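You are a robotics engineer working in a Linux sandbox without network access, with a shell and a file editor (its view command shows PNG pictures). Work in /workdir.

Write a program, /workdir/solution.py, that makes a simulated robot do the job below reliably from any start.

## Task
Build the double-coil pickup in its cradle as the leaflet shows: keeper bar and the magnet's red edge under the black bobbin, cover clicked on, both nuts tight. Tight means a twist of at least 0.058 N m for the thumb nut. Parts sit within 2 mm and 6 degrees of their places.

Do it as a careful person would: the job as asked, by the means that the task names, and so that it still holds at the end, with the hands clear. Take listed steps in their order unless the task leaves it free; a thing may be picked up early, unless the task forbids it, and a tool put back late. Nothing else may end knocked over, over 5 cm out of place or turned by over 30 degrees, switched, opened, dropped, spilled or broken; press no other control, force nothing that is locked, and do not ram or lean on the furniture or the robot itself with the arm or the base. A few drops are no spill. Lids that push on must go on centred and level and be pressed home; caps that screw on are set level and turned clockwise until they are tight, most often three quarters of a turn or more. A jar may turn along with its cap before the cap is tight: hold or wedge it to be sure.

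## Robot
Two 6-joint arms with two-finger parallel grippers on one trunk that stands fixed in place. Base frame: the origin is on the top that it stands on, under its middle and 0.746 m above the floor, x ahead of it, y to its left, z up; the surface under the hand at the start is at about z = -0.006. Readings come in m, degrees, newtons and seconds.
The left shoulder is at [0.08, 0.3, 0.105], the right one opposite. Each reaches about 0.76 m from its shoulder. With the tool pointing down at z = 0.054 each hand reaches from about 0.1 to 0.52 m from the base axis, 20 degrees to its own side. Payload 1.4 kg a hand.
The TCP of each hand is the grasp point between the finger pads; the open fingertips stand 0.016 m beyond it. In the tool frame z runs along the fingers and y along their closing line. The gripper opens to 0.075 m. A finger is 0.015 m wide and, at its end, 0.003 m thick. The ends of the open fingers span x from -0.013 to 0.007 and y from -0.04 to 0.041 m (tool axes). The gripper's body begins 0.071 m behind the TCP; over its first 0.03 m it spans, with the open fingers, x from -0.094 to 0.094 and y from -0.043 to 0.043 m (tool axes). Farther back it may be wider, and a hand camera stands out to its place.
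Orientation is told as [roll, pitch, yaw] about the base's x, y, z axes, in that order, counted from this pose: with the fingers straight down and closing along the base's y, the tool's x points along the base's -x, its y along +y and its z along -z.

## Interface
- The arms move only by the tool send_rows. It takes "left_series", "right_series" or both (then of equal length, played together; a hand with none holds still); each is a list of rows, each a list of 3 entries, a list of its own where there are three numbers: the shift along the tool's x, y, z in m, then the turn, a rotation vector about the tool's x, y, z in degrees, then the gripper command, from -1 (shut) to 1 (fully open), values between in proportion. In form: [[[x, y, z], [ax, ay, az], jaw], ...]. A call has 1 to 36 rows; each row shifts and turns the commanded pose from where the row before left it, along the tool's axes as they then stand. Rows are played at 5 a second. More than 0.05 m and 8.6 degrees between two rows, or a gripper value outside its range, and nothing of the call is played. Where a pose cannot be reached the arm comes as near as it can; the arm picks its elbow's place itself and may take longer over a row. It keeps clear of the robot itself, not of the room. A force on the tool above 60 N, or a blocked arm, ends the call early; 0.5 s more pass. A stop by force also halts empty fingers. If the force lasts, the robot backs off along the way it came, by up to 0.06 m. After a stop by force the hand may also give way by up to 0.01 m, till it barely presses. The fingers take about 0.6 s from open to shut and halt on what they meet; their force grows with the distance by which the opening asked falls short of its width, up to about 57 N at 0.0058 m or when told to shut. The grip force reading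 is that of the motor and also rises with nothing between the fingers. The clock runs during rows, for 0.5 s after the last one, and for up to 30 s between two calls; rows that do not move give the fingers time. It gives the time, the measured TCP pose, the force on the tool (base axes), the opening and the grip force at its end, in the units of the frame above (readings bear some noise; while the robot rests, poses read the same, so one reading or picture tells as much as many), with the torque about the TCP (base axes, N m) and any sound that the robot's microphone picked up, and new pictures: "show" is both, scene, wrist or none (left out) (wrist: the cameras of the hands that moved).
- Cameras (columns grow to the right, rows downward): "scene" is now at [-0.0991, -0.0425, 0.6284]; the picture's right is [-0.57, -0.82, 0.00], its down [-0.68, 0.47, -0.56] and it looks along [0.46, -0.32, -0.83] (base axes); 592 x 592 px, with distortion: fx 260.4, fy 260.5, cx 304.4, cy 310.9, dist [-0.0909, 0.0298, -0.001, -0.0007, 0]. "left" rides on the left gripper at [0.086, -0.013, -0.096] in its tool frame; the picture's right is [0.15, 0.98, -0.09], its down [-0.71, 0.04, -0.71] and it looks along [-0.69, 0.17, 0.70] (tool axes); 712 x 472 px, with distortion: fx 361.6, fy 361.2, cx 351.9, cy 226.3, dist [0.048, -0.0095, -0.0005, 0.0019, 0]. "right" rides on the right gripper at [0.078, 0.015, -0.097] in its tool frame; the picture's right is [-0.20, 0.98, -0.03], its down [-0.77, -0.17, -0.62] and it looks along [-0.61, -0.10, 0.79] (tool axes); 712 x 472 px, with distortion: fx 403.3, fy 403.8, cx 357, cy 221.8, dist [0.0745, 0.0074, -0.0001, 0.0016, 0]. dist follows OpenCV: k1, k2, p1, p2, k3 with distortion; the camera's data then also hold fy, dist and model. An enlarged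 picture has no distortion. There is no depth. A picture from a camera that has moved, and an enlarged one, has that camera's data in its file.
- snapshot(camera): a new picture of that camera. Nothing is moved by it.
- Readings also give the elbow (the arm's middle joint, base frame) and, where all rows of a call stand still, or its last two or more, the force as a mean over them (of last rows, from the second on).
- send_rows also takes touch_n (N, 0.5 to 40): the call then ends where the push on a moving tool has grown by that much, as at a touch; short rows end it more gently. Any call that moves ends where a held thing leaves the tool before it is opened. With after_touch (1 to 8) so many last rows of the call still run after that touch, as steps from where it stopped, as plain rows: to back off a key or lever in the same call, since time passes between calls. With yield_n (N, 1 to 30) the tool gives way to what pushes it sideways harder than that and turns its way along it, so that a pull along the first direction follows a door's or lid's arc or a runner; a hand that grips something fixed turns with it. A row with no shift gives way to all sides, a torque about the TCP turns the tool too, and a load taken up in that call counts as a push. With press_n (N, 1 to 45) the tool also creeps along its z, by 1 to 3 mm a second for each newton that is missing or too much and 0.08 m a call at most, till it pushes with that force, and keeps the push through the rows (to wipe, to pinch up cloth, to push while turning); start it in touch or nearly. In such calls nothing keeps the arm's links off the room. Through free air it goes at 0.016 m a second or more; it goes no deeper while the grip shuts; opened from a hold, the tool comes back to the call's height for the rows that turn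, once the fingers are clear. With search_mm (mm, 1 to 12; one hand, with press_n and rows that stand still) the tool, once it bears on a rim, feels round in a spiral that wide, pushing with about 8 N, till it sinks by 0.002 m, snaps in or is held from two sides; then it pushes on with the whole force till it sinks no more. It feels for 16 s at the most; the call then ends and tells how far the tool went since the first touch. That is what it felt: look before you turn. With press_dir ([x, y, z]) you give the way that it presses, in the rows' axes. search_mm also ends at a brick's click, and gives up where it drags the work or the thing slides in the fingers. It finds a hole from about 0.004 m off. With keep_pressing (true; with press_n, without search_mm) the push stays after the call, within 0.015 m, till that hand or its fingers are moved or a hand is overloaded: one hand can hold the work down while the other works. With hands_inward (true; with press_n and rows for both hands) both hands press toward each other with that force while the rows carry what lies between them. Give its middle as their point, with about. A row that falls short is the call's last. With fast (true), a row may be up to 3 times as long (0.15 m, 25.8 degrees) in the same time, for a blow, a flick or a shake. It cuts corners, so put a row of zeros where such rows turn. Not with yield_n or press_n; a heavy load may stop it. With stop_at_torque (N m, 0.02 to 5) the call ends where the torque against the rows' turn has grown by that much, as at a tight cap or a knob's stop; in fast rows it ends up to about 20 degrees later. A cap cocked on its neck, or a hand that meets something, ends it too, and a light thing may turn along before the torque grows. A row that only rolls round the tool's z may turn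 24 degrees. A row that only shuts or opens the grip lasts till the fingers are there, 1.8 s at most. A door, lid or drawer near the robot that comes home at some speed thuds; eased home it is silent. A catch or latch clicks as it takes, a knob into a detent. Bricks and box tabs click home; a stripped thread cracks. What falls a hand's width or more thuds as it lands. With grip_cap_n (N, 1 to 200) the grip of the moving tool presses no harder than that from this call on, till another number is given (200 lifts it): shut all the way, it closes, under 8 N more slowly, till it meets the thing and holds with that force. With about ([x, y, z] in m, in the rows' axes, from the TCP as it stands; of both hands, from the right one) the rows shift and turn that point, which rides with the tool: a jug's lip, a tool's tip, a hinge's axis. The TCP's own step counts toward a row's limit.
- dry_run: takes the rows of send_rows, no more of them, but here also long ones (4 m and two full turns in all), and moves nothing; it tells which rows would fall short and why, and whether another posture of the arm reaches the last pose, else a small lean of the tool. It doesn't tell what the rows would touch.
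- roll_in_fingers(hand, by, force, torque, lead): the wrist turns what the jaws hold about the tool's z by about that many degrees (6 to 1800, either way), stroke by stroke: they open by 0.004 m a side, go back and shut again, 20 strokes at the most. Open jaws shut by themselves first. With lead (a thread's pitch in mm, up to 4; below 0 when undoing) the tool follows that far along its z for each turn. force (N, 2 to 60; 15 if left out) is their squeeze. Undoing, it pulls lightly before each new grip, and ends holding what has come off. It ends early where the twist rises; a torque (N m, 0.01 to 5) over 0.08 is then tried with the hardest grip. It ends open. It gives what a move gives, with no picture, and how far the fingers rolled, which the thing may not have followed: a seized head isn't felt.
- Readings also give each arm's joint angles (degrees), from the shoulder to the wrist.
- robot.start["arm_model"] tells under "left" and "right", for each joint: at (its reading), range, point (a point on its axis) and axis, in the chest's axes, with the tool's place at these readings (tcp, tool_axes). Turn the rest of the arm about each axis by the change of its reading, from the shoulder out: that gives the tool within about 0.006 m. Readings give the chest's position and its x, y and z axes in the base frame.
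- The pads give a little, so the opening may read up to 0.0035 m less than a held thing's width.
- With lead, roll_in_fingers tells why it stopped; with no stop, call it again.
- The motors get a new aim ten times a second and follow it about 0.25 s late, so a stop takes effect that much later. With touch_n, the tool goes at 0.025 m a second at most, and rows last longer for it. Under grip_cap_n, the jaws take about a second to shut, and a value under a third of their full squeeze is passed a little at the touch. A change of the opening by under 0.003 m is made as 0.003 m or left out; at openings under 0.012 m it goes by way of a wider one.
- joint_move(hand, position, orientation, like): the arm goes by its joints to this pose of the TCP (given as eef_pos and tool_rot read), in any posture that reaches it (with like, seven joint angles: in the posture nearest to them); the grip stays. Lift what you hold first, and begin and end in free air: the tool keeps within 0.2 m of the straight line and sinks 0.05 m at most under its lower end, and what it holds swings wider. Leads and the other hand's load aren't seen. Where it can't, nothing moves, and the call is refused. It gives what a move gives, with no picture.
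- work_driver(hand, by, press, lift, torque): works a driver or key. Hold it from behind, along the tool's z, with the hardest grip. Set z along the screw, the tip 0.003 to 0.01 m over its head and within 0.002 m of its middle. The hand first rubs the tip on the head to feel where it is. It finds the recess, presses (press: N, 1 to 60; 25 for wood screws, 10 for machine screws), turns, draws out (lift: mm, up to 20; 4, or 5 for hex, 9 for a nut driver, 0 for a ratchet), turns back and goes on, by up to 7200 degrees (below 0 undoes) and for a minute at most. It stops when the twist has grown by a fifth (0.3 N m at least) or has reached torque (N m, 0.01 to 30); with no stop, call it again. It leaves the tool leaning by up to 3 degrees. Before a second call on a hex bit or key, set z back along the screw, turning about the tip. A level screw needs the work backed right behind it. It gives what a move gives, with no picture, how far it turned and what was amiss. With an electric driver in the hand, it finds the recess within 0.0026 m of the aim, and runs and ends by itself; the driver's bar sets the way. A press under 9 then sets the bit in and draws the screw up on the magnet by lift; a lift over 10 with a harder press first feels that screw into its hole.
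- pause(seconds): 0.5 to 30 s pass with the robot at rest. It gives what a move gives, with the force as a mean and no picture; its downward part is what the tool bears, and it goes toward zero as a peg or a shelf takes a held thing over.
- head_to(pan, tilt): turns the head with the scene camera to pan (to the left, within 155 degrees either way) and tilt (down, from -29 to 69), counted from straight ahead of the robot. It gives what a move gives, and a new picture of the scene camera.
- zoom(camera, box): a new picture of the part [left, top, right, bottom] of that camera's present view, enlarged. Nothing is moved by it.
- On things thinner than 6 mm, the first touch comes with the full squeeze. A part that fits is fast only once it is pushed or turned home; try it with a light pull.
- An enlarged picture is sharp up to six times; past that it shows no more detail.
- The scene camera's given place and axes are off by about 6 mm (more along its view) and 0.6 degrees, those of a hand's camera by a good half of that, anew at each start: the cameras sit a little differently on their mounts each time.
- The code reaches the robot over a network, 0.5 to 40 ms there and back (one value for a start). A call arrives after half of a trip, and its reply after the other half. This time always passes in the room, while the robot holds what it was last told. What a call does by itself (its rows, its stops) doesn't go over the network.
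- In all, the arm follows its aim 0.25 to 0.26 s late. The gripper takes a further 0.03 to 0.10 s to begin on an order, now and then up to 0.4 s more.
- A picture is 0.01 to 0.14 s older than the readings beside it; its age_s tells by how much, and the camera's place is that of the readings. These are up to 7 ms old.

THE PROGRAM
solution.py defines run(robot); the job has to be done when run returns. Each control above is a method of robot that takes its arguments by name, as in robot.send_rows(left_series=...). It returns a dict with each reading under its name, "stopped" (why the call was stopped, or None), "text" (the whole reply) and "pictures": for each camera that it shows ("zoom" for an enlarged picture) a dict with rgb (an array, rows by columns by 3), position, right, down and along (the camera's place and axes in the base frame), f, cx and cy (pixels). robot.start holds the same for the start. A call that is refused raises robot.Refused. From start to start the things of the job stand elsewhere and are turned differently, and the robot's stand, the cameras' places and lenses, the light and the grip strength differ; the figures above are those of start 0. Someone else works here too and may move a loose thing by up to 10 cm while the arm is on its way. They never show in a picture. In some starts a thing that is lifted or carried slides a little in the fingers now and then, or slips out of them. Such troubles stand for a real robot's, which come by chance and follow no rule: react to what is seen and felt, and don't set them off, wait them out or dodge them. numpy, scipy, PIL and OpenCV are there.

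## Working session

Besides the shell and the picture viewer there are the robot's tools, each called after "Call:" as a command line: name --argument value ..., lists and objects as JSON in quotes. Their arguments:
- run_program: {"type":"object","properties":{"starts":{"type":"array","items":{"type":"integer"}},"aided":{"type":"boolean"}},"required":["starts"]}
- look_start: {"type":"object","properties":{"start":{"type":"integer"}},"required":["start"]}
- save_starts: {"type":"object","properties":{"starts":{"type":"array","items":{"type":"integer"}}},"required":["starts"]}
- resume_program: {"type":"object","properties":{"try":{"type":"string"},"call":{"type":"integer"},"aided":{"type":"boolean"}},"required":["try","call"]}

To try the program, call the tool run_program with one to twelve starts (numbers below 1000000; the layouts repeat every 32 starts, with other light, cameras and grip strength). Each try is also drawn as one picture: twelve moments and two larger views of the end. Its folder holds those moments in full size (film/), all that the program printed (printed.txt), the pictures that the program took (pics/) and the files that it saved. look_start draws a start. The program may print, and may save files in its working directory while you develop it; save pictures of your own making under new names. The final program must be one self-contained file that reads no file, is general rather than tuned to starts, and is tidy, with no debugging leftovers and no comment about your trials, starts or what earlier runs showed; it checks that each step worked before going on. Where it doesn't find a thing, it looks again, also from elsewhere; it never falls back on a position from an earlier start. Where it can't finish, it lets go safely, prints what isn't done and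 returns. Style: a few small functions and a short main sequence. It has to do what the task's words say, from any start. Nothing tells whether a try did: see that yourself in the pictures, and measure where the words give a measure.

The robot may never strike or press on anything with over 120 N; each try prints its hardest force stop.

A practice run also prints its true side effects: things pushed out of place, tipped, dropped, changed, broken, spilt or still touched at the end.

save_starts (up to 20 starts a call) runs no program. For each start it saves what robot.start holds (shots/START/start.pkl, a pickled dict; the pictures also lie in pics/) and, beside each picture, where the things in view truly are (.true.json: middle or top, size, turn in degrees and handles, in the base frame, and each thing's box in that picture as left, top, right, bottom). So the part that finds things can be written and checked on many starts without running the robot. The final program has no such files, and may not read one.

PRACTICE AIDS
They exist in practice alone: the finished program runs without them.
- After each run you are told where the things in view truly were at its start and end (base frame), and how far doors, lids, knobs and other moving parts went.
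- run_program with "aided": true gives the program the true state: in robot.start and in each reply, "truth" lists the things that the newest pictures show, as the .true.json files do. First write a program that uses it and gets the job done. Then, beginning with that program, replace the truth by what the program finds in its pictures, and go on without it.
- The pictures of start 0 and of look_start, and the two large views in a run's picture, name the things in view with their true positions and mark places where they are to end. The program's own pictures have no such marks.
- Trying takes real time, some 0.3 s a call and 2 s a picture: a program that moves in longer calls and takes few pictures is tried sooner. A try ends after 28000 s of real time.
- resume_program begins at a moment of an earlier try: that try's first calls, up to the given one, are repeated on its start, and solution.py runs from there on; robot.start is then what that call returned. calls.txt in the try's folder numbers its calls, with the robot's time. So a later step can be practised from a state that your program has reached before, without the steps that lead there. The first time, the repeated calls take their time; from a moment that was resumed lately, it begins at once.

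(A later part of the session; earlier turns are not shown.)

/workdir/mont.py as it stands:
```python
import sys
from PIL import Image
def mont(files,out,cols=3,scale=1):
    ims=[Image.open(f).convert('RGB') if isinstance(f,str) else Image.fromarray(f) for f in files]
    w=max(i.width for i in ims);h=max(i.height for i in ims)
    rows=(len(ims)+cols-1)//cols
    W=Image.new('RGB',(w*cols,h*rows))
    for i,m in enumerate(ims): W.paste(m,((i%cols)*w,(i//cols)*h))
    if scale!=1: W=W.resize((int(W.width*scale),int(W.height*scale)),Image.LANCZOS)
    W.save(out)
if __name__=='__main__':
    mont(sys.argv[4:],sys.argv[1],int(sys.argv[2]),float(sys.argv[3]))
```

```bash
cd /workdir && cat src/b_things.py src/d_arm.py
```

```text
# ---------------------------------------------------------------- the things, at their nominal size

# The cradle's frame: origin on its top, x along it to the robot's right, y away from the robot.
TABLE, BOARD, RESTS, FOOT, PLATE, PIN_TOP, SCREW_TOP = -24.0, -10.0, -3.0, 1.8, 8.8, 18.0, 29.2
PIN_X, PIN_Y, SCREW_X = 22.05, 9.33, 42.62
WOOD = np.array([190, 158, 115])
BOTH = (-1, 1)
BAR_RESTS, RING_REST = ((-130, -60), (-130, -5), (-130, 52)), (142, -42)
STANDS = tuple((240, y) for y in (-66, -22, 22, 66))

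BASE_PRISMS = ([Prism(70.65, 39.98, 0.3, 7.3, PLATE, rims=(1,)), Prism(95, 12.7, 0.3, 0, FOOT, rims=(1,))]
               + [rod(3, FOOT, SCREW_TOP, a * SCREW_X, rims=(1,), bevel=0.6) for a in BOTH]
               + [rod(2.3, PLATE, PIN_TOP, a * PIN_X, b * PIN_Y, rims=(1,), bevel=0.6) for a in BOTH for b in BOTH]
               + [Prism(12.7, 6.8, 0.2, 0, 4.2, a * 43.7, b * 10.5, rims=()) for a in BOTH for b in BOTH])
CRADLE_PRISMS = BASE_PRISMS + [Prism(124.5, 64.4, 2, -9, 0, bevel=1.15)]
BASE, CRADLE = Shape(BASE_PRISMS, 1), Shape(CRADLE_PRISMS)
WORK_BOARD = Shape([Prism(560, 200, 8, TABLE, BOARD, bevel=1.5)] + CRADLE_PRISMS
                   + [Prism(6, 26, 0.3, BOARD, RESTS, x + a * 18, y, rims=()) for x, y in BAR_RESTS for a in BOTH]
                   + [Prism(6.5, 56, 0.3, BOARD, RESTS, RING_REST[0] + a * 41, RING_REST[1], rims=()) for a in BOTH]
                   + [rod(10, BOARD, RESTS, x, y, rims=()) for x, y in STANDS], 4)
NEXT_BOARD = Shape([Prism(560, 200, 8, 0, 14, bevel=1.5)] + [rod(20, 14, 39, x, 40, rims=()) for x in (171, 226)]
                   + [rod(18, 14, 28, x, -46, rims=()) for x in (140, 192, 245)], 4)
LEAFLET_CORNER = Group([(Shape([Prism(330, 200, 0.1, -1, 0, 165, 100, rims=(1,))], 3), turn(x=70))])
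LEAFLET = Solid([hull([(x, y, z) for x in (-4, 455) for y, z in ((-4, 0), (100, 290), (210, 0))])])
BIN_AND_SHIRTS = Solid([hull(box(shift(480, 260), 400, 280, 0, 130)), hull(box(shift(460, -126), 310, 406, 0, 42))])
TABLE_TOP = Solid([np.array([[0.0, 0, 1, 0]])])
ROBOT_PLATES = Shape([Prism(86, 224, 0.3, 0, 6, 60, y) for y in (-300, 300)] + [rod(106, 0, 6, 10)], 4).resized(1)
ROBOT_FEET = Solid([hull(box(shift(60, y), 88, 226, -30, 55)) for y in (-300, 300)]
                   + [hull(box(shift(60, y), 84, 84, 0, 140)) for y in (-300, 300)]
                   + [rod(108, -30, 45, 10).planes(), hull(box(shift(5), 65, 65, 0, 115))])
# What the right hand has to keep off: its shoulder, the other arm and the mast. For the left one it is mirrored.
TRUNK = Solid([rod(diameter, -30, high, x, y).planes() for diameter, high, x, y in (
    (104, 112, 60, -300), (72, 138, 60, -300), (170, 400, 60, 300), (124, 72, 8, 0), (80, 95, 5, 0),
    (90, 400, -35, 0))])

BAR = Shape([Prism(62, 5.5, 0.6, 0, 3.2, bevel=0.3)] + [spot(3.35, 3.2, a * PIN_X) for a in BOTH], 0.8)
MAGNET = Shape([Prism(60, 12.05, 0.2, 0, 3.2), Prism(60, 3.1, 0.01, 3.2, 3.2, y=4.48, rims=(1,))], 1)
BOBBIN = Shape(
    [Prism(67.25, 17.65, 8.8, z, z + 1.85) for z in (0, 9.4)] + [Prism(65.7, 16, 7.9, 1, 10, rims=())]
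    + [spot(3.25, 11.25 * top, a * PIN_X, top=top) for a in BOTH for top in (0, 1)]
    + [spot(4.65, 11.5, 11 * k - 27.5) for k in range(6)], 1.2)
COVER = Shape([Prism(70.7, 40.05, 2.5, 0, 16.1, bevel=0.15)]
              + [Prism(62.05, 11.95, 5.96, 16.1, 16.1, y=a * 9.3, rims=(1,)) for a in BOTH])
RING = Shape([Prism(100, 50, 3.7, 0, 5, bevel=0.6), Prism(72.6, 42, 2.2, 5, 5, rims=(1,))]
             + [spot(4.25, 5, a * SCREW_X) for a in BOTH]).pierced(72.6, 42)
SLEEVE = Shape([rod(8.05, 0.45, 14.4)] + [spot(d, 15 * top, top=top) for d in (3.85, 6.9) for top in (0, 1)], 0.7)
NUT = Shape([rod(12.3, 3.7, 9.5, rims=(0,)), spot(11.4, 10), spot(3.7, 10), rod(7.9, 0, 3.7, rims=(0,)),
             spot(3.7, 0, top=0)], 0.7)


@dataclass(eq=False)
class Part:
    name: str
    shape: Shape
    size: tuple
    tint: Callable              # tells its colour, given in Lab, from that of like things
    at: tuple                   # its place on the cradle
    hold: float                 # the height on it for the fingertips
    entry: float                # the height over the cradle at which it first meets its guides,
    seat: float                 # at which it ends,
    floor: float                # and down to which the fingertips can follow it
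    faces: tuple = (0,)         # the turns about its x axis at which it can lie
    twin: tuple = None          # a half turn that leaves its outline the same, but not the part
    pushers: float = None       # the opening at which the fingertips can press on it
    rests: tuple = ()           # the board's rests for parts of its kind

    @property
    def round(self):
        return self.size[0] == self.size[1]

    @property
    def middle(self):
        return shift(z=self.size[2] / 2 * Shape.scale)

    def corners(self, T, margin=0.0):
        length, width, height = np.array(self.size) * Shape.scale
        return box(T, length + 2 * margin, width + 2 * margin, -margin / 2, height + margin / 2)


KEEPER = Part("keeper bar", BAR, (62, 5.5, 3.2), lambda L, a, b: L > 35 and a < 20, (0, PIN_Y),
              hold=-1.2, entry=PIN_TOP, seat=PLATE, floor=PLATE + 0.6, faces=(0, 90), pushers=0, rests=BAR_RESTS)
SPACER = replace(KEEPER, name="maple spacer", at=(0, -PIN_Y))
BAR_MAGNET = Part("magnet", MAGNET, (60, 12, 3.2), lambda L, a, b: a > 20, (0, 0),
                  hold=-0.3, entry=12, seat=PLATE, floor=11.8, twin=(0, 0, 180), pushers=0, rests=BAR_RESTS)
BLACK_BOBBIN = Part("black bobbin", BOBBIN, (67.25, 17.65, 11.25), lambda L, a, b: L < 46, (0, PIN_Y),
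                    hold=3, entry=PIN_TOP, seat=12, floor=12.5, faces=(0, 90, 180), twin=(0, 180, 0), pushers=0)
CREAM_BOBBIN = replace(BLACK_BOBBIN, name="cream bobbin", tint=lambda L, a, b: L > 52, at=(0, -PIN_Y),
                       hold=7.3, floor=23.5)
PICKUP_COVER = Part("cover", COVER, (70.7, 40, 16.1), lambda L, a, b: a < 15, (0, 0),
                    hold=6, entry=23.4, seat=PLATE, floor=PLATE, pushers=32)
LEFT_SLEEVE = Part("left sleeve", SLEEVE, (8, 8, 15), lambda L, a, b: a > 20, (-SCREW_X, 0),
                   hold=7, entry=SCREW_TOP, seat=FOOT, floor=27, faces=(0, 90), rests=STANDS)
RIGHT_SLEEVE = replace(LEFT_SLEEVE, name="right sleeve", at=(SCREW_X, 0))
MOUNTING_RING = Part("mounting ring", RING, (100, 50, 5), lambda L, a, b: L < 52, (0, 0),
                     hold=-1.5, entry=SCREW_TOP, seat=16.8, floor=PLATE, pushers=44, rests=(RING_REST,))
LEFT_NUT = Part("left nut", NUT, (12, 12, 10), lambda L, a, b: b > 25 and a < 18, (-SCREW_X, 0),
                hold=4.5, entry=SCREW_TOP, seat=21.8, floor=26, faces=(0, 90, 180), twin=(0, 180, 0), rests=STANDS)
RIGHT_NUT = replace(LEFT_NUT, name="right nut", at=(SCREW_X, 0))
PARTS = [KEEPER, SPACER, BAR_MAGNET, BLACK_BOBBIN, CREAM_BOBBIN, PICKUP_COVER, LEFT_SLEEVE, RIGHT_SLEEVE,
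         MOUNTING_RING, LEFT_NUT, RIGHT_NUT]


# ---------------------------------------------------------------- the arms

JOINTS = [0, 1, 3, 4, 5, 6]
TOOL_DOWN = np.diag([-1.0, 1.0, -1.0])
HAND_IN_TOOL = pose((1, 0, 16), TOOL_DOWN)
WIDE_OPEN = 75.0
TOUCH = 2.8


class Arm:
    """One arm. `read` is the hand's pose by the motors, `aim` the commanded one, `hand` the true one."""

    def __init__(self, robot, side):
        self.robot, self.side = robot, side
        model, chest = robot.start["arm_model"][side], np.array(robot.start["chest position"])
        self.rest, self.limits, self.axes = (np.array(model[key])[JOINTS] for key in ("at", "range", "axis"))
        self.axes /= norm(self.axes)[:, None]
        self.pivots = (np.array(model["point"])[JOINTS] + chest) * 1000
        axes = Rotation.from_matrix(np.transpose(model["tool_axes"])).as_matrix()
        self.home = pose((model["tcp"] + chest) * 1000, axes) @ HAND_IN_TOOL
        self.errors, self.trim, self.droop = np.zeros(21), np.zeros(6), np.zeros(6)
        self.jaw, self.drag, self.sights = WIDE_OPEN, 0.5, []
        self.heard_snap = self.astray = False
        self.note(robot.start)
        self.aim = self.read
        self.plain = robot.start["pictures"][side]
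        self.camera = inv(self.read) @ View(self.plain).camera

    def note(self, reply):
        self.reply = reply
        axes = Rotation.from_euler("xyz", reply[self.side + "_tool_rot"], degrees=True).as_matrix() @ TOOL_DOWN
        self.read = pose(np.array(reply[self.side + "_eef_pos"]) * 1000, axes) @ HAND_IN_TOOL
        self.angles = np.array(reply[self.side + "_joint angles"])[JOINTS]
        self.opening = reply[self.side + "_gripper_width"] * 1000
        self.push = reply[self.side + "_contact_force"][2] - self.drag
        self.heard_snap |= any(sound in reply["text"] for sound in ("snap", "click"))

    def chain(self, angles):
        """The hand's pose, and a point and the direction of each joint's axis."""
        T, pivots, axes = np.eye(4), [], []
        for pivot, axis, angle in zip(self.pivots, self.axes, angles - self.rest):
            pivots.append(carry(T, pivot))
            axes.append(T[:3, :3] @ axis)
            R = cv2.Rodrigues(axis * np.radians(angle))[0]
            T = T @ pose(pivot - R @ pivot, R)
        return T @ self.home, np.array(pivots), np.array(axes)

    def truly(self, read, angles, errors):
        """Where the hand is, given the joints' offsets and sag, the hand's seat and the stand's pose."""
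        T, pivots, axes = self.chain(angles)
        weight = np.sum(np.cross((3 * pivots[5] + T[:3, 3]) / 4 - pivots, [0, 0, -1]) * axes, axis=1) / 300
        bent = self.chain(angles + errors[:6] + np.r_[0, errors[6:10], 0] * weight)[0]
        stand = shift(*self.pivots[0] + errors[18:21]) @ turn(*errors[16:18]) @ shift(*-self.pivots[0])
        return stand @ bent @ inv(T) @ read @ offset(errors[10:16])

    @property
    def hand(self):
        return moved(self.truly(self.read, self.angles, self.errors), self.trim)

    def bulk(self):
        hand, pivots, _ = self.chain(self.angles)
        knots = [box(shift(*point), 80, 80, -40, 40) for point in (*pivots[1:], carry(hand, (-70, 0, 90)))]
        return Solid([hull(np.vstack(pair)) for pair in zip(knots, knots[1:])])

    def leeway(self, angles):
        """How far the hand and the forearm keep off the rest of the robot."""
        (hand, pivots, _), mirror = self.chain(angles), [1, 1 if self.side == "right" else -1, 1]
        spine = np.vstack([np.linspace(pivots[2], pivots[3], 6), pivots[4:]])
        return min(*TRUNK.clearance(carry(hand, Fingers.BULK) * mirror), *TRUNK.clearance(spine * mirror) - 45)

    def bearing(self, T):
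        return np.degrees(np.arctan2(*(T[:2, 3] - self.pivots[0, :2])[::-1]))

    def distance(self, T):
        return norm(T[:2, 3] - self.pivots[0, :2])

    def around(self, bearing, distance, height):
        return shift(*self.pivots[0, :2]) @ turn(z=bearing) @ shift(distance, 0, height)

    def drawn_in(self, T, distance):
        """Pose T, no farther than a distance from the arm's upright axis."""
        return shift(*carry(turn(z=self.bearing(T)), [min(0, distance - self.distance(T)), 0, 0])) @ T

    def posture(self, T, margin=2.0):
        """Joint readings at which the hand is truly at T, or None if that is out of reach."""
        swing = self.bearing(T) - self.bearing(self.home)
        roll = wrap(yaw_of(T) - yaw_of(self.home) - swing)
        angles = np.array([self.rest[0] + swing * self.axes[0, 2], 10, 105, 65, 90,
                           self.rest[5] + roll * np.sign(self.axes[5, 2])])
        goal = T
        for step in range(14):
            at, pivots, axes = self.chain(angles)
            if step in (4, 6):
                goal = T @ inv(moved(self.truly(at, angles, self.errors), self.trim)) @ at
            miss = gap(at, goal)
            if step > 6 and norm(miss) < 0.05:
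                angles[5] = wrap(angles[5])
                inside = np.all((angles > self.limits[:, 0] + margin) & (angles < self.limits[:, 1] - margin))
                return angles if inside and angles[2] > 22 and self.leeway(angles) > margin / 2 - 2 else None
            J = np.r_[np.radians(np.cross(axes, at[:3, 3] - pivots)).T, axes.T]
            change = np.linalg.solve(J.T @ J + 1e-4 * np.eye(6), J.T @ miss)
            angles = angles + change * min(1, 25 / np.abs(change).max(initial=1e-9))
        return None

    def room(self, T, solids):
        """How far the hand at T keeps off the solids and the robot; far below zero if it cannot get there."""
        room = solids.clearance(carry(T, Fingers.BULK)).min()
        angles = self.posture(T, 6) if room > -5 and 100 < self.distance(T) < 600 else None
        return -np.inf if angles is None else min(room, self.leeway(angles))

    def within_reach(self, T):
        """Pose T, with the fingers leaning outward, or else inward, as far as the arm needs."""
        a = np.radians(self.bearing(T))
        for lean in (*range(0, 61, 4), *range(-4, -41, -4)):
            leaning = moved(T, np.array([0, 0, 0, np.sin(a), -np.cos(a), 0]) * lean)
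            if self.posture(leaning) is not None:
                return leaning
        raise Trouble("a place is out of reach")

    def rows_to(self, aims, stride, swing):
        """Rows through the aims, rounded as the robot takes them, and the aim at which they end."""
        rows, at = [], self.aim @ inv(HAND_IN_TOOL)
        for aim in aims:
            start, way = at, gap(at, aim @ inv(HAND_IN_TOOL))
            count = int(max(norm(way[:3]) / stride, norm(way[3:]) / swing)) + 1
            for k in range(1, count + 1):
                step = six_of(inv(at) @ moved(start, way * k / count))
                step = np.r_[step[:3].round(1), step[3:].round(2)]
                rows.append([(step[:3] / 1000).tolist(), step[3:].tolist(), 2 * self.jaw / WIDE_OPEN - 1])
                at = at @ offset(step)
        return rows, at @ HAND_IN_TOOL

    def play(self, aims, stride=25.0, **options):
        rows, self.aim = self.rows_to(aims, stride, 25.0 if options.get("fast") else 8.4)
        for first in range(0, len(rows), 36):
            self.note(self.robot.send_rows(**{self.side + "_series": rows[first:first + 36]}, **options))
            DBG.move(self, self.aim)  #D
            if self.reply["stopped"] or "out of reach" in self.reply["text"]:
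                self.aim, self.astray = self.read, not self.reply["stopped"]
                raise Trouble(self.reply["stopped"] or "the arm fell short")

    def renew_aim(self):
        """Command the pose that is read: after falling short, the aim is known only roughly."""
        place, angles, joints = (self.reply[self.side + key] for key in ("_eef_pos", "_tool_rot", "_joint angles"))
        self.aim, self.droop, self.astray = self.read, np.zeros(6), False
        self.note(self.robot.joint_move(hand=self.side, position=place, orientation=angles, like=joints))

    def way_to(self, targets, pace=8.0):
        """Postures and commanded poses through the targets: by the joints, but level between their heights."""
        way, angles, height = [], self.angles + self.droop, self.aim[2, 3]
        for target in targets:
            goal = self.posture(target, margin=0.5)
            if goal is None:
                raise Trouble("a place is out of reach")
            goal = np.clip(goal + self.droop, *(self.limits + [0.5, -0.5]).T)
            end, count = self.chain(goal)[0], int(np.abs(goal - angles).max() / pace) + 1
            for part in np.arange(1, count + 1) / count:
                between = angles + part * (goal - angles)
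                aim = self.chain(between)[0]
                aim[2, 3] = height + part * (end[2, 3] - height)
                way.append((between, aim))
            angles, height = goal, end[2, 3]
        return way

    def follow(self, targets, stride=40.0, wobble=False, **options):
        angles, aims = zip(*self.way_to(targets, 24.0 if options.get("fast") else 8.0))
        self.play([*aims, *(self.wobbling(aims[-1]) if wobble else aims[-1:])], stride, **options)
        return angles[-1]

    def go(self, *targets, **options):
        """Move through free air, and learn from it how far the joints hang behind their commands."""
        self.droop += 0.5 * (np.clip(self.follow(targets, **options) - self.angles, -2.5, 2.5) - self.droop)

    def run_in(self, target):
        """Come down slowly through free air, and note what the force reads as without a touch."""
        self.go(self.within_reach(target), stride=7, wobble=True)
        self.drag += 0.5 * (np.clip(self.push + self.drag, 0, 8) - self.drag)

    def wobbling(self, aim):
        """A fading wobble about the fingertips: it leaves each joint in the middle of its friction."""
        axis = carry(turn(z=self.bearing(aim)), (1, 1, 0))
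        return [moved(aim, np.r_[0, 0, 0, angle * axis]) for angle in (0.6, -0.5, 0.35, -0.18, 0)]

    def nudge(self, six):
        self.play(self.wobbling(moved(self.aim, np.array(six, float))), 4.5)

    def steer(self, target, rise):
        """One small step up or down, correcting the hand's place and turn but never straining sideways."""
        strain = gap(self.chain(self.angles + self.droop)[0], self.aim)
        most = np.maximum(np.abs(strain), 3.5)
        step = np.clip(strain + gap(self.hand, target) * [0.7, 0.7, 0, 0.5, 0.5, 0.5], -most, most) - strain
        self.nudge(np.r_[step[:2], rise, step[3:]])

    def held_up(self, push=TOUCH):
        """Whether the hand stands on something with that force, by the motors or by how far it lags."""
        return self.push > push or gap(self.aim, self.read)[2] > push * (1 + push / 25)

    def settle(self, target, within=0.6, height=0.5):
        """Creep on against the joints' friction until the hand is at the target or stands right over it."""
        for k in range(14):
            miss = gap(self.hand, target)
            aside, rise = norm(miss[:2]) > within, miss[2]
            if self.held_up() and rise < 0:
                rise = (gap(self.aim, self.read)[2] + 3) * aside
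            elif aside and k:
                rise = max(rise, -0.5)
            if not aside and abs(rise) < height and norm(miss[3:]) < within:
                break
            self.steer(target, 0.8 * rise)
        DBG.log('settle', k, miss[:3])  #D

    def sink(self, target, push=TOUCH, step=1.2):
        """Go down to the target in small steps. False if something holds the hand up before."""
        for _ in range(60):
            left = self.hand[2, 3] - target[2, 3]
            if left < 0.3 or self.held_up(push):
                break
            self.steer(target, -min(step, left + 0.2))
        return left < 0.3

    def open_to(self, width):
        self.jaw = min(width, WIDE_OPEN)
        self.play([self.aim] * 2)

    def grip(self, force):
        self.jaw = 0.0
        self.play([self.aim] * 3, grip_cap_n=force)

    def look(self, points, most=3.5):
        """A picture by the hand's camera, enlarged onto the given points."""
        camera = self.hand @ self.camera
        view = View(self.robot.zoom(camera=self.side, box=frame(self.plain, camera, points, most))["pictures"]["zoom"])
        view.camera = camera
        view.blockers = [(Fingers(self.opening), self.hand, 0.8)]
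        return view

    def learn_fingers(self):
        """Find the camera's place on the hand from how it sees the open fingers."""
        view = self.look(box(self.hand, 24, 105, -3, 25))
        view.blockers, fingers = [], Fingers(self.opening)
        fit = locate(view, fingers, self.hand, [5, 5, 5, 0.1, 0.1, 0.1], 4, 800)
        DBG.log('fingers', fit.share, six_of(inv(self.hand) @ fit.T)); DBG.pic('fingers', view, [(fingers, fit.T)])  #D
        if fit.share > 0.4:
            self.camera = inv(fit.T) @ view.camera

    def learn_errors(self, cradle, touching=False):
        """Look at the cradle, and fit the arm's errors and the things' scale to all such looks so far."""
        view, fits = self.look(box(cradle, *np.array([145, 85]) + 50 / (1 + len(self.sights)) ** 2, -10, 20)), []
        for width in np.array([1, 1.5, 2, 3, 3, 3]) * (1 if len(self.sights) < 3 else 0.5):
            rough = locate(view, CRADLE, cradle, width * np.array([7, 7, 5, 1.5, 1.5, 2]), 1, 1000)
            fits.append(refine(view, CRADLE, rough.T, [10] * 6))
            if fits[-1].share > 0.6:
                break
        fit = best(fits)
        DBG.pic('sight', view, [(CRADLE, fit.T)], '%.2f' % fit.share); DBG.keep('sight', view, guess=cradle); DBG.log('sight', np.array([f.share for f in fits]), fit.count, six_of(inv(cradle) @ fit.T).round(1))  #D
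        if fit.share < 0.4 or fit.count < 200:
            return
        if touching:
            fit = locate(view, BASE, fit.T, [0.5, 0.5, 0.1, 0.05, 0.05, 0.5])
        seen = inv(view.camera) @ fit.T
        self.sights.append((self.read, self.angles, pose(seen[:3, 3] / Shape.scale, seen[:3, :3]), touching))
        doubts = np.r_[3, 2, 2, 2, 2, 3, 0.5, 0.5, 2, 1.5, 1, 1, 1, 0.25, 0.25, 0.25, 1, 1, 20, 20, 20]

        def misfit(x):
            rows = [x[:21] / doubts, [(x[21] - Shape.scale) / (0.03 if self.side == "right" else 0.0001)]]
            for read, angles, seen, touch in self.sights:
                in_hand = self.camera @ pose(seen[:3, 3] * x[21], seen[:3, :3])
                rows.append(gap(cradle, self.truly(read, angles, x) @ in_hand) / [0.5, 0.5, 0.3, 0.15, 0.15, 0.2])
                rows.append([touch * (inv(in_hand)[2, 3] - PLATE * x[21]) / 0.1])
            return np.concatenate(rows)

        x = least_squares(misfit, np.r_[self.errors, Shape.scale], x_scale="jac", max_nfev=12).x
        self.errors, Shape.scale = x[:21], x[21]
        DBG.log('  cost', np.sum(misfit(x) ** 2) / 2, 'scale %.4f' % x[21], x[:21].round(1) if touching else '')  #D
```

```bash
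cd /workdir && cat src/c_vision.py src/e_search.py; grep -n "lead" runs/042_start150/log.txt | tail -12 | cut -c1-160; ls runs/042_start150/dbg | grep find | tail -4; cat T2
```

```text
# ---------------------------------------------------------------- pictures

def sample(image, pixels):
    flat = np.asarray(pixels, np.float32).reshape(-1, 2)
    padded = np.zeros((-(-len(flat) // 1024) * 1024, 2), np.float32)
    padded[:len(flat)] = flat
    values = cv2.remap(image, padded.reshape(-1, 1024, 2), None, cv2.INTER_LINEAR)
    return values.reshape(len(padded), -1)[:len(flat)].reshape(*np.shape(pixels)[:-1], -1)


def doubled(normals):
    """Unit vectors at twice the angle, which are the same for opposite normals."""
    x, y = normals[..., 0], normals[..., 1]
    return np.stack([x * x - y * y, 2 * x * y], axis=-1)


def telling(directions):
    """Weights of a thing's edge points: ends, corners and holes tell more than its long edges."""
    weights = np.where(np.abs(directions[:, 0]) > 0.99, 1.0, 4.0)
    return weights / weights.sum()


class View:
    """A picture without distortion, its camera's pose, and what is known to stand in its way."""

    def __init__(self, picture):
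        self.focal = np.array([picture["f"], picture.get("fy", picture["f"])])
        self.centre = np.array([picture["cx"], picture["cy"]])
        self.rgb = np.ascontiguousarray(picture["rgb"])
        self.size = np.array(self.rgb.shape[1::-1])
        if picture.get("dist") is not None:
            K = np.array([[self.focal[0], 0, self.centre[0]], [0, self.focal[1], self.centre[1]], [0, 0, 1]])
            maps = cv2.initUndistortRectifyMap(K, np.array(picture["dist"]), None, K, self.size, cv2.CV_32FC1)
            self.rgb = cv2.remap(self.rgb, *maps, cv2.INTER_CUBIC, borderMode=cv2.BORDER_REPLICATE)
        axes = Rotation.from_matrix(np.c_[picture["right"], picture["down"], picture["along"]]).as_matrix()
        self.camera = pose(np.array(picture["position"]) * 1000, axes)
        self.blockers, self.leads = [], {}
        self.lab = cv2.cvtColor(cv2.GaussianBlur(self.rgb.astype(np.float32) / 255, (0, 0), 0.7), cv2.COLOR_RGB2Lab)
        gx, gy = (cv2.Scharr(self.lab, -1, dx, 1 - dx) / 32 for dx in (1, 0))
        xx, xy, yy = (np.sum(a * b, axis=2) for a, b in ((gx, gx), (gx, gy), (gy, gy)))
        floor = 1.2 ** 2 + 0.5 * cv2.GaussianBlur(xx + yy, (0, 0), 2)
        self.fields = {0: np.dstack([xx - yy, 2 * xy]) / (xx + yy + floor)[..., None]}

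    def move(self, correction):
        self.camera = correction @ self.camera
        self.blockers = [(shape, correction @ T, margin) for shape, T, margin in self.blockers]

    def field(self, blur):
        """Edge strength as a vector at twice the angle of the edge's normal, spread by a blur."""
        if blur not in self.fields:
            self.fields[blur] = cv2.GaussianBlur(self.fields[0], (0, 0), blur) * np.float32(np.hypot(1, 0.7 * blur))
        return self.fields[blur]

    def project(self, points):
        seen = carry(inv(self.camera), points)
        return seen[..., :2] / np.maximum(seen[..., 2:], 1) * self.focal + self.centre

    def ground(self, pixel, height):
        ray = self.camera[:3, :3] @ np.r_[(pixel - self.centre) / self.focal, 1]
        return self.camera[:3, 3] + ray * (height - self.camera[2, 3]) / ray[2]

    def sees(self, points):
        pixels = self.project(points)
        free = np.all((pixels > 4) & (pixels < self.size - 5), axis=-1)
        for shape, T, margin in self.blockers:
            back = inv(T)
            free &= ~shape.hides(carry(back, points), carry(back, self.camera[:3, 3]), margin)
        return free

    def edges(self, shape, T):
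        points, directions = shape.edges(carry(inv(T), self.camera[:3, 3]))
        free = self.sees(carry(T, points))
        return points[free], directions[free]

    def trace(self, points, directions):
        """Pixels and unit normals of edges given in the camera's reference frame."""
        pixels = self.project(points)
        along = self.project(points + 0.1 * directions) - pixels
        return pixels, along[..., ::-1] * [-1, 1] / (norm(along)[..., None] + 1e-9)

    def match(self, points, directions, blur):
        """How well each edge point lies on a like edge of the picture, from -1 to 1."""
        pixels, normals = self.trace(points, directions)
        return np.einsum("...k,...k", sample(self.field(blur), pixels), doubled(normals))

    def crossings(self, pixels, normals, reach):
        """Where the picture's edges cross each normal: distances and strengths."""
        steps = np.arange(-reach - 1, reach + 1.01, 0.5)
        line = pixels[:, None] + steps[:, None] * normals[:, None]
        beside = normals[:, None, ::-1] * [-1, 1]
        colours = np.mean([sample(self.lab, line + k * beside) for k in (-1.2, 0, 1.2)], axis=0)
        slope = norm(colours[:, 2:] - colours[:, :-2])
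        before, here, after = slope[:, :-2], slope[:, 1:-1], slope[:, 2:]
        peak = (here > before) & (here >= after) & (here > 0.9)
        where = steps[2:-2] + 0.25 * (after - before) / np.maximum(2 * here - before - after, 1e-6)
        return np.where(peak, where, 99), np.where(peak, here, 0)


def explore(view, shape, T, spread, rounds, tries):
    """The best pose near T, found by drawing poses from a cloud that shrinks onto the best ones."""
    mean, cover = np.zeros(6), np.diag(np.square(spread, dtype=float))
    for blur in rounds:
        points, directions = view.edges(shape, T @ offset(mean))
        if len(points) < 8:
            break
        few = RANDOM.permutation(len(points))[:160]
        draws = np.vstack([mean, RANDOM.multivariate_normal(mean, cover, tries)])
        axes = T[:3, :3] @ Rotation.from_rotvec(draws[:, 3:], degrees=True).as_matrix()
        axes = axes.transpose(0, 2, 1)
        matches = view.match(points[few] @ axes + carry(T, draws[:, None, :3]), directions[few] @ axes, blur)
        score = (matches.mean(1) + matches @ telling(directions[few])) / 2
        best = draws[np.argsort(0.002 * np.sum((draws / spread) ** 2, 1) - score)[:tries // 20]]
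        mean = best[:3].mean(0)
        cover = 0.1 * cover + (best - mean).T @ (best - mean) / len(best)
    return T @ offset(mean)


@dataclass
class Fit:
    """A pose, the share of the model's visible edge points that the picture bears out, and their number."""

    T: np.ndarray
    share: float = 0.0
    count: int = 0


def best(fits):
    return max(fits, key=lambda fit: fit.share)


def refine(view, shape, T, spread, expected=None, reaches=(4, 3, 2, 2)):
    """Least squares on the distances to the picture's edges, held to the expected pose by a spread."""
    expected = T if expected is None else expected
    stiffness = np.diag(1 / np.square(spread, dtype=float))
    for reach in reaches:
        points, directions = view.edges(shape, T)
        if len(points) < 8:
            return Fit(T)
        pixels, normals = view.trace(carry(T, points), directions @ T[:3, :3].T)
        where, strength = view.crossings(pixels, normals, reach)
        J = np.stack([np.sum((view.project(carry(T @ offset(step), points)) - pixels) * normals, 1) / 0.01
                      for step in np.eye(6) * 0.01], axis=1)
        away, step, rows = six_of(inv(expected) @ T), np.zeros(6), np.arange(len(points))
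        for width in np.array([0.8, 0.5, 0.35, 0.3]) * reach:
            miss = where - (J @ step)[:, None]
            trust = strength / (strength + 3) / (1 + (miss / width) ** 2) ** 2
            pick = trust.argmax(1)
            weighted = J.T * trust[rows, pick]
            step = np.linalg.solve(weighted @ J + stiffness, weighted @ where[rows, pick] - stiffness @ away)
        T = T @ offset(step)
    near = np.abs(miss[rows, pick]) < 0.9
    alike = view.match(carry(T, points), directions @ T[:3, :3].T, 0) > 0.15
    return Fit(T, telling(directions) @ (near & alike), len(points))


def locate(view, shape, guess, spread, times=3, tries=400):
    """Fit a model that is expected at a pose, give or take a spread of shifts and turns."""
    spread = np.array(spread, float)
    pixels = spread[:3].max() * view.focal[0] / norm(guess[:3, 3] - view.camera[:3, 3])
    rounds = [blur for blur in (16, 12, 8, 6, 4, 3, 2, 1.5, 1) if blur <= max(3, 0.5 * pixels)]
    return best(refine(view, shape, explore(view, shape, guess, spread, rounds, tries), spread / 2, guess)
                for _ in range(times))


def along_sight(T, camera, height):
    """Pose T, slid along a camera's line of sight to a given height."""
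    ray = T[:3, 3] - camera[:3, 3]
    return shift(*ray * (height - T[2, 3]) / ray[2]) @ T


def frame(plain, camera, points, most):
    """The box of a camera's plain picture that holds the given points, enlarged `most` times at most."""
    size = np.array(plain["rgb"].shape[1::-1])
    seen = carry(inv(camera), points)
    rays = np.clip(seen[:, :2] / np.maximum(seen[:, 2:], 1), -1.3, 1.3)
    r2 = np.sum(rays ** 2, axis=1, keepdims=True)
    rays *= 1 + plain["dist"][0] * r2 + plain["dist"][1] * r2 ** 2
    pixels = np.clip(rays * plain["f"] + [plain["cx"], plain["cy"]], 0, size)
    half = size * np.clip(np.max(np.ptp(pixels, axis=0) / size), 1 / most, 1) / 2
    middle = np.clip((pixels.min(0) + pixels.max(0)) / 2, half, size - half)
    return [int(round(v)) for v in np.r_[middle - half, middle + half]]


# ---------------------------------------------------------------- searching

def overhead(views, low, high, density=1.6):
    """Views from one viewpoint, joined into one that looks straight down on a stretch of the table."""
    eye = views[0].camera[:3, 3]
    axes = np.array([[0.0, -1, 0], [-1, 0, 0], [0, 0, -1]])
    f, (cy, cx) = density * eye[2], density * (np.array(high) - eye[:2])
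    size = tuple(int(v) for v in density * (np.array(high) - low)[::-1])
    joined = None
    for view in views:
        K = np.array([[view.focal[0], 0, view.centre[0]], [0, view.focal[1], view.centre[1]], [0, 0, 1]])
        H = K @ view.camera[:3, :3].T @ axes @ np.linalg.inv([[f, 0, cx], [0, f, cy], [0, 0, 1]])
        layers = np.dstack([view.rgb, np.ones(view.rgb.shape[:2])]).astype(np.float32)
        warped = cv2.warpPerspective(layers, H, size, flags=cv2.INTER_LINEAR | cv2.WARP_INVERSE_MAP)
        rgb, inside = warped[..., :3], warped[..., 3] > 0.999
        if joined is None:
            joined = rgb
        elif inside.any():
            joined[inside] = rgb[inside] * joined[inside].mean(0) / rgb[inside].mean(0)
    return View(dict(rgb=np.clip(joined, 0, 255).astype(np.uint8), f=f, cx=cx, cy=cy, position=eye / 1000,
                     right=axes[0], down=axes[1], along=axes[2]))


def scan(view, shape, attitudes, height):
    """Likely poses of a thing anywhere in an overhead view, best first, by correlating its edges."""
    cell, eye = 3, view.camera[:3, 3]
    field = (view.field(2) - 0.9 * cv2.GaussianBlur(view.field(2), (0, 0), 5))[::cell, ::cell]
    side, reach = int(view.focal[0] / cell / 3.2), int(0.7 * norm(shape.rims[:, :3]).max() + 8)
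    field = np.pad(field, [(reach, reach + side)] * 2 + [(0, 0)])
    peaks = []
    for block in np.ndindex(*-(-view.size // (cell * side))):
        column, row = np.array(block) * side
        patch = field[row:row + side + 2 * reach, column:column + side + 2 * reach]
        middle = (np.array([column, row]) + side / 2) * cell
        scores = []
        for attitude in attitudes:
            T = shift(*view.ground(middle, height)) @ attitude
            points, directions = shape.edges(carry(inv(T), eye))
            pixels, normals = view.trace(carry(T, points), directions @ T[:3, :3].T)
            u, v = np.clip(np.rint((pixels - middle) / cell).astype(int) + reach, 0, 2 * reach).T
            template = np.zeros((2 * reach + 1, 2 * reach + 1, 2), np.float32)
            np.add.at(template, (v, u), doubled(normals) * telling(directions)[:, None])
            scores.append(cv2.matchTemplate(patch, template, cv2.TM_CCORR))
        top, which = np.max(scores, axis=0), np.argmax(scores, axis=0)
        for v, u in np.argwhere((top == cv2.dilate(top, np.ones((5, 5)))) & (top > 0.04)):
            place = view.ground(np.array([column + u, row + v]) * cell, height)
            peaks.append((top[v, u], shift(*place) @ attitudes[which[v, u]]))
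    poses = np.array([T for _, T in sorted(peaks, key=lambda peak: -peak[0])]).reshape(-1, 4, 4)
    return poses[view.sees(poses[:, :3, 3])]


def best_size(view, shape, guess, spread):
    """The fit of a thing whose size is known only to some percent, and its scale."""
    fits = [(locate(view, shape.resized(scale), guess, spread, 1), scale) for scale in np.arange(0.9, 1.11, 0.015)]
    return max(fits, key=lambda pair: pair[0].share)


def find_cradle(view):
    """The cradle's pose and the things' scale, supposing the table to be at its usual height."""
    attitudes = [turn(z=yaw) for yaw in range(-135, -44, 5)]
    guesses = [T for scale in (0.95, 1, 1.05) for T in scan(view, CRADLE.resized(scale), attitudes, 18)[:1]]
    fits = [best_size(view, WORK_BOARD, T, [2, 2, 2, 0.4, 0.4, 2]) for T in guesses]
    return max(fits, key=lambda pair: pair[0].share)


def lying(part, T):
    """A level frame at the part's middle with x along it, and the face on which it about lies."""
    roll = np.degrees(np.arctan2(T[2, 1], T[2, 2]))
    face = min(part.faces, key=lambda angle: abs(wrap(roll - angle)))
    return shift(*(T @ part.middle)[:3, 3]) @ turn(z=yaw_of(T)), face


def outline(view, part, guess, reach, flat):
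    """Fit a part within a reach of a guess: level, on another face, or tipped, which is unlikely on flat ground."""
    def fitted(T, face, slant, times, penalty):
        within = turn(x=face) @ inv(part.middle)
        fit = locate(view, Group([(part.shape, within)]), T, [reach, reach, 0.7 * reach, slant, slant, 5], times)
        return Fit(fit.T @ within, fit.share - penalty, fit.count)

    level, face = lying(part, guess)
    fits, unlikely = [fitted(level, face, 0.5, 3, 0)], 0.22 if flat or part.size[1] < 13 else 0.06
    if fits[0].share < 0.7:
        fits += [fitted(level, other, 0.5, 2, 0.03) for other in part.faces if abs(other - face) == 90]
    if best(fits).share + unlikely < 0.92:
        tips = [level @ turn(*carry(turn(z=way), (20, 0, 0))) for way in range(0, 360, 45)]
        nearby = [T @ part.middle @ turn(x=-face) for T in (guess, fits[0].T)]
        fits += [fitted(T, face, 7, 1, unlikely) for T in nearby + tips]
    return best(fits)


1968:[1177 1346s]   lead 23 1.0 1.0 63 [-91. 207.  -4.  69.  69.  69.] [73.  2.  9.]
1970:[1177 1346s]   lead 24 1.0 1.0 110 [-91. 189.  -4.  69.  70.  70.] [73.  1.  9.]
1975:[1186 1346s]   lead 0 0.6 0.78 422 [  3.   0.   1.  -4. -14. 178.] [83. -2. 31.]
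1977:[1186 1346s]   lead 15 0.46 0.47 352 [-111.  -37.   -1.   69.   69.   69.] [65.  6. 26.]
1979:[1186 1346s]   lead 16 0.53 0.49 354 [-111.   19.   -1.   69.   69.   69.] [62.  6. 26.]
1981:[1186 1346s]   lead 17 1.0 1.0 128 [-91. 238.  -4.  69.  70.  70.] [72.  1. 10.]
1983:[1186 1346s]   lead 18 1.0 1.0 119 [-91. 245.  -4.  69.  70.  70.] [72.  1.  9.]
1985:[1186 1346s]   lead 20 1.0 1.0 63 [-91. 227.  -4.  69.  69.  69.] [72.  1.  9.]
1987:[1186 1346s]   lead 21 1.0 1.0 63 [-91. 218.  -4.  69.  69.  69.] [72.  1.  9.]
1989:[1186 1346s]   lead 22 1.0 1.0 63 [-91. 207.  -4.  69.  69.  69.] [73.  1.  9.]
1991:[1186 1346s]   lead 24 1.0 1.0 109 [-91. 189.  -4.  69.  70.  70.] [73.  1.  9.]
1993:[1186 1346s]   lead 25 1.0 1.0 128 [-91. 196.  -4.  69.  70.  70.] [72.  1.  9.]
1177_find.jpg
1177_find.pkl
1186_find.jpg
1186_find.pkl
#!/bin/bash
cd /workdir; (OMP_NUM_THREADS=1 python3 t2.py 32 33 34 35 37 43 44 > tmp/o1 2>&1 & OMP_NUM_THREADS=1 python3 t2.py 45 46 48 49 50 56 62 > tmp/o2 2>&1; wait; cat tmp/o1 tmp/o2)
```

```bash
cd /workdir && sed -n 1,170p src/b_shapes.py | grep -n -A32 "^class Solid" ; cat t2.py; cat dev.py | head -60; cat dbg.py | head -70; ls runs/042_start143/dbg | grep find.pkl | tail -3
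```

```text
65:class Solid:
66-    """Convex bodies, each given by its planes."""
67-
68-    scale = 1.0
69-
70-    def __init__(self, bodies):
71-        self.bodies = bodies
72-
73-    def hides(self, points, eye, margin):
74-        return np.any([hidden_by(body, points / self.scale, eye / self.scale, margin) for body in self.bodies], axis=0)
75-
76-    def clearance(self, points):
77-        """About how far each point is outside; below zero, how far inside."""
78-        return np.min([np.max(points @ b[:, :3].T - b[:, 3] * self.scale, axis=-1) for b in self.bodies], axis=0)
79-
80-
81-class Shape(Solid):
82-    """Prisms and marks that make up one thing. All things of the job share one measured scale."""
83-
84-    def __init__(self, prisms, spacing=1.5):
85-        self.spacing = spacing
86-        self.solids = [p for p in prisms if p.high > p.low]
87-        self.rims = np.vstack([p.rim(top, spacing) for p in prisms for top in p.rims])
88-        super().__init__([p.planes() for p in self.solids])
89-
90-    def pierced(self, length, width):
91-        """The same thing with an upright opening through its middle."""
92-        cuts = [(a, 0, 0, -length / 2) for a in (-1, 1)] + [(0, a, 0, -width / 2) for a in (-1, 1)]
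93-        self.bodies = [np.vstack([body, cut]) for body in self.bodies for cut in cuts]
94-        return self
95-
96-    def resized(self, scale):
97-        other = copy.copy(self)
from dev import *
for s in [int(a) for a in sys.argv[1:]]:
    DBG.on=True;DBG.calls=0;DBG.f=open(f'tmp/find{s}.txt','w',buffering=1);v,T,b=benched(s);out=[];t=time.time();errs={}
    for p in PARTS:b.search(v,p)
    b.tell_bars_apart()
    for p in PARTS:
        if p in b.loose and NAMES.get(p.name,p.name) in T:
            m=(b.loose[p]@p.middle)[:3,3];u=min(T[NAMES.get(p.name,p.name)],key=lambda u:norm(m-np.array(u['centre'])*1000));errs[p]=m-np.array(u['centre'])*1000,u
    e0=np.median([e for e,u in errs.values()],0)
    for p in PARTS:
        if p not in errs:out.append(p.name+(' MISSING' if p not in b.loose else ' ?'));continue
        e,u=errs[p]
        if norm(e-e0)>3.5 or abs(tilt_of(b.loose[p])-u['tilt'])>6:out.append('%s %s tilt %.0f/%d'%(p.name,(e-e0).round(),tilt_of(b.loose[p]),u['tilt']))
    print(s,'%.0fs'%(time.time()-t),' | '.join(out),flush=True)
    pickle.dump({p.name:P for p,P in b.loose.items()},open(f'tmp/loose{s}.pkl','wb'))
import glob,pickle,time,sys,json
for _f in sorted(glob.glob('/workdir/src/*.py')):
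    exec(compile(open(_f).read(),_f,'exec'))
exec(open('/workdir/dbg.py').read())
from mont import mont
np.set_printoptions(suppress=True,linewidth=200,precision=2)
def draw(view,items,scale=1,crop=None):
    im=cv2.resize(view.rgb,None,fx=scale,fy=scale,interpolation=cv2.INTER_CUBIC)
    allp=[]
    for k,(shape,T) in enumerate(items):
        P,D=view.edges(shape,T)
        if not len(P): continue
        m=view.match(carry(T,P),D@T[:3,:3].T,0)
        px=(view.project(carry(T,P))+.5)*scale-.5;allp.append(px)
        for p,g in zip(px,m):
            cv2.circle(im,(int(round(p[0]*16)),int(round(p[1]*16))),12,(0,255,0) if g>.15 else (255,0,255),-1,cv2.LINE_AA,4)
    if crop and allp:
        a=np.vstack(allp);c=((a.min(0)+a.max(0))/2).astype(int);w,h=crop
        x=int(np.clip(c[0]-w//2,0,max(0,im.shape[1]-w)));y=int(np.clip(c[1]-h//2,0,max(0,im.shape[0]-h)))
        im=im[y:y+h,x:x+w]
    return np.ascontiguousarray(im)
def label(im,t):
    im=np.ascontiguousarray(im);cv2.putText(im,t,(3,14),0,.5,(0,0,0),3);cv2.putText(im,t,(3,14),0,.5,(255,255,0),1);return im
def bundle(make,par,free,views,Ts,its=6,reach=3,verbose=True):
    """fit model parameters and one pose per view"""
    from scipy.spatial import cKDTree
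    for it in range(its):
        sh=make(par);shs=[]
        for k in free:
            q=dict(par);q[k]+=0.002;shs.append(make(q))
        H=np.eye(len(free))*.3;g=np.zeros(len(free));keep=[];res=[]
        for i,v in enumerate(views):
            Ts[i]=T=refine(v,sh,Ts[i],[30]*6,reaches=(reach,)).T
            eye=carry(inv(T),v.camera[:3,3]);P,D=v.edges(sh,T)
            px,n=v.trace(carry(T,P),D@T[:3,:3].T)
            where,st=v.crossings(px,n,reach);tr=st/(st+3)/(1+(where/(.5*reach))**2)**2;pk=tr.argmax(1);r=where[np.arange(len(P)),pk];w=tr.max(1)
            J=np.stack([np.sum((v.project(carry(T@offset(s),P))-px)*n,1)/.01 for s in np.eye(6)*.01],1)
            Jp=[]
            for s2 in shs:
                P2,_=s2.edges(eye);d,j=cKDTree(P2).query(P)
                Jp.append(np.clip(np.where(d<1,np.sum((v.project(carry(T,P2[j]))-px)*n,1)/.002,0),-30,30))
            Jp=np.array(Jp).T
            A=(J.T*w)@J+np.eye(6)*1e-3;B=(J.T*w)@Jp
            H+=(Jp.T*w)@Jp-B.T@np.linalg.solve(A,B);g+=(Jp.T*w)@r-B.T@np.linalg.solve(A,(J.T*w)@r)
            keep.append((A,B,(J.T*w)@r));res.append(np.mean(np.abs(r)<.7))
        dx=np.linalg.solve(H,g)
        for k,d in zip(free,dx):par[k]+=d
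        for i,(A,B,b) in enumerate(keep):Ts[i]=Ts[i]@offset(np.linalg.solve(A,b-B@dx))
    if verbose: print({k:round(float(v),2) for k,v in par.items()},np.round(res,2))
    return par,Ts

def load(f):
    d=pickle.load(open(f,'rb'));C=d['camera'];Shape.scale=d['scale']
    v=View(dict(rgb=cv2.imdecode(d['png'],1),f=d['focal'][0],fy=d['focal'][1],cx=d['centre'][0],cy=d['centre'][1],right=C[:3,0],down=C[:3,1],along=C[:3,2],position=C[:3,3]/1000))
    v.blockers=[(globals()[s] if isinstance(s,str) else Fingers(s),T,m) for s,T,m in d['blockers'] if s is not None]
    if 'bench' in d:d['bench']=unbench(d['bench'])
    if 'part' in d:d['part']=BY[d['part']]
    return v,d
def scene(s,tag='A'):
    r=[r for r in sorted(glob.glob(f'/workdir/runs/*_start{s}')) if glob.glob(r+f'/dbg/*_{tag}.pkl')][0]
import pickle,time,os
class DBG:
    limit=2600;spent={};f=None;n=0;t0=time.time();on=False;truth={};robot=None;t=0
    @classmethod
    def start(c,robot):
        c.on=True;c.f=open('log.txt','w',buffering=1);c.m=open('moves.txt','w',buffering=1);os.makedirs('dbg',exist_ok=True);c.robot=robot;c.calls=0
        np.set_printoptions(suppress=True,linewidth=200,precision=2)
        c.see(robot.start)
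        class Wrap:
            start=robot.start;Refused=robot.Refused
            def __getattr__(s,k):
                def call(**kw):
                    t0=time.time();d=getattr(robot,k)(**kw);c.spent[k]=c.spent.get(k,0)+time.time()-t0;c.calls+=1;c.see(d);c.t=d.get('t',c.t)
                    x=[l for l in d['text'].split('\n') if not l.startswith(('t:','left_','right_','chest','head','right joints','left joints')) and 'times; it has' not in l]
                    if x and k!='dry_run':c.log('TEXT',k,' | '.join(x)[:400])
                    if c.t>c.limit:raise TimeoutError
                    return d
                return call
        return Wrap()
    @classmethod
    def see(c,d):
        new={}
        for t in d.get('truth') or []:new.setdefault(t['name'],[]).append(t)
        c.truth.update(new)
    @classmethod
    def log(c,*a):
        if c.on:print(f'[{c.calls} {c.t:.0f}s]',*[round(float(x),2) if isinstance(x,(float,np.floating)) else x for x in a],file=c.f)
    @classmethod
    def move(c,arm,aim):
        if c.on:print(c.calls,arm.side[0],'hand',six_of(arm.hand).round(1),'lag',gap(aim,arm.read).round(1),'F',arm.reply[arm.side+'_contact_force'],'w',round(arm.opening,1),arm.reply[arm.side+'_finger_force'],file=c.m)
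    @classmethod
    def pic(c,tag,view,items,text=''):
        if not c.on:return
        c.n+=1;im=view.rgb.copy()
        for shape,T in items:
            b=view.blockers;view.blockers=[x for x in b if not (x[0] is shape and norm(x[1][:3,3]-T[:3,3])<3)];P,D=view.edges(shape,T);view.blockers=b
            if not len(P):continue
            m=view.match(carry(T,P),D@T[:3,:3].T,0)
            for p,g in zip(view.project(carry(T,P)),m):cv2.circle(im,(int(round(p[0]*16)),int(round(p[1]*16))),10,(0,255,0) if g>.15 else (255,0,255),-1,cv2.LINE_AA,4)
        t=f'{c.calls} {tag} {text}';cv2.putText(im,t,(3,16),0,.6,(0,0,0),3);cv2.putText(im,t,(3,16),0,.6,(255,255,0),1)
        cv2.imwrite(f'dbg/{c.calls:04d}_{tag.replace(" ","_")}.jpg',im[...,::-1])
    @classmethod
    def keep(c,tag,view,**kw):
        if c.on:pickle.dump(dict(png=cv2.imencode('.png',view.rgb)[1],focal=view.focal,centre=view.centre,camera=view.camera,scale=Shape.scale,truth=c.truth,
            blockers=[(c.name(s),T,m) for s,T,m in view.blockers],**kw),open(f'dbg/{c.calls:04d}_{tag.replace(" ","_")}.pkl','wb'))
    @classmethod
    def name(c,s):
        return s.half*2 if isinstance(s,Fingers) else ([k for k,v in globals().items() if v is s]+[None])[0]
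    @classmethod
    def bench(c,b):
        return dict(cradle=b.cradle,facing=b.facing,loose={p.name:T for p,T in b.loose.items()},seated={p.name:T for p,T in b.seated.items()},
                    neighbours=[(c.name(s) or s.scale,T) for s,T in b.neighbours])
    @classmethod
    def nut(c,b,nut):
        if 'thumb nut' not in c.truth:return ''
        t=min(c.truth['thumb nut'],key=lambda t:norm(np.array(t['centre'][:2])*1000-b.spot(*nut.at)[:2,3]))
        return t['foot_top_z'][0],t['yaw']
1103_find.pkl
1112_find.pkl
1121_find.pkl
```

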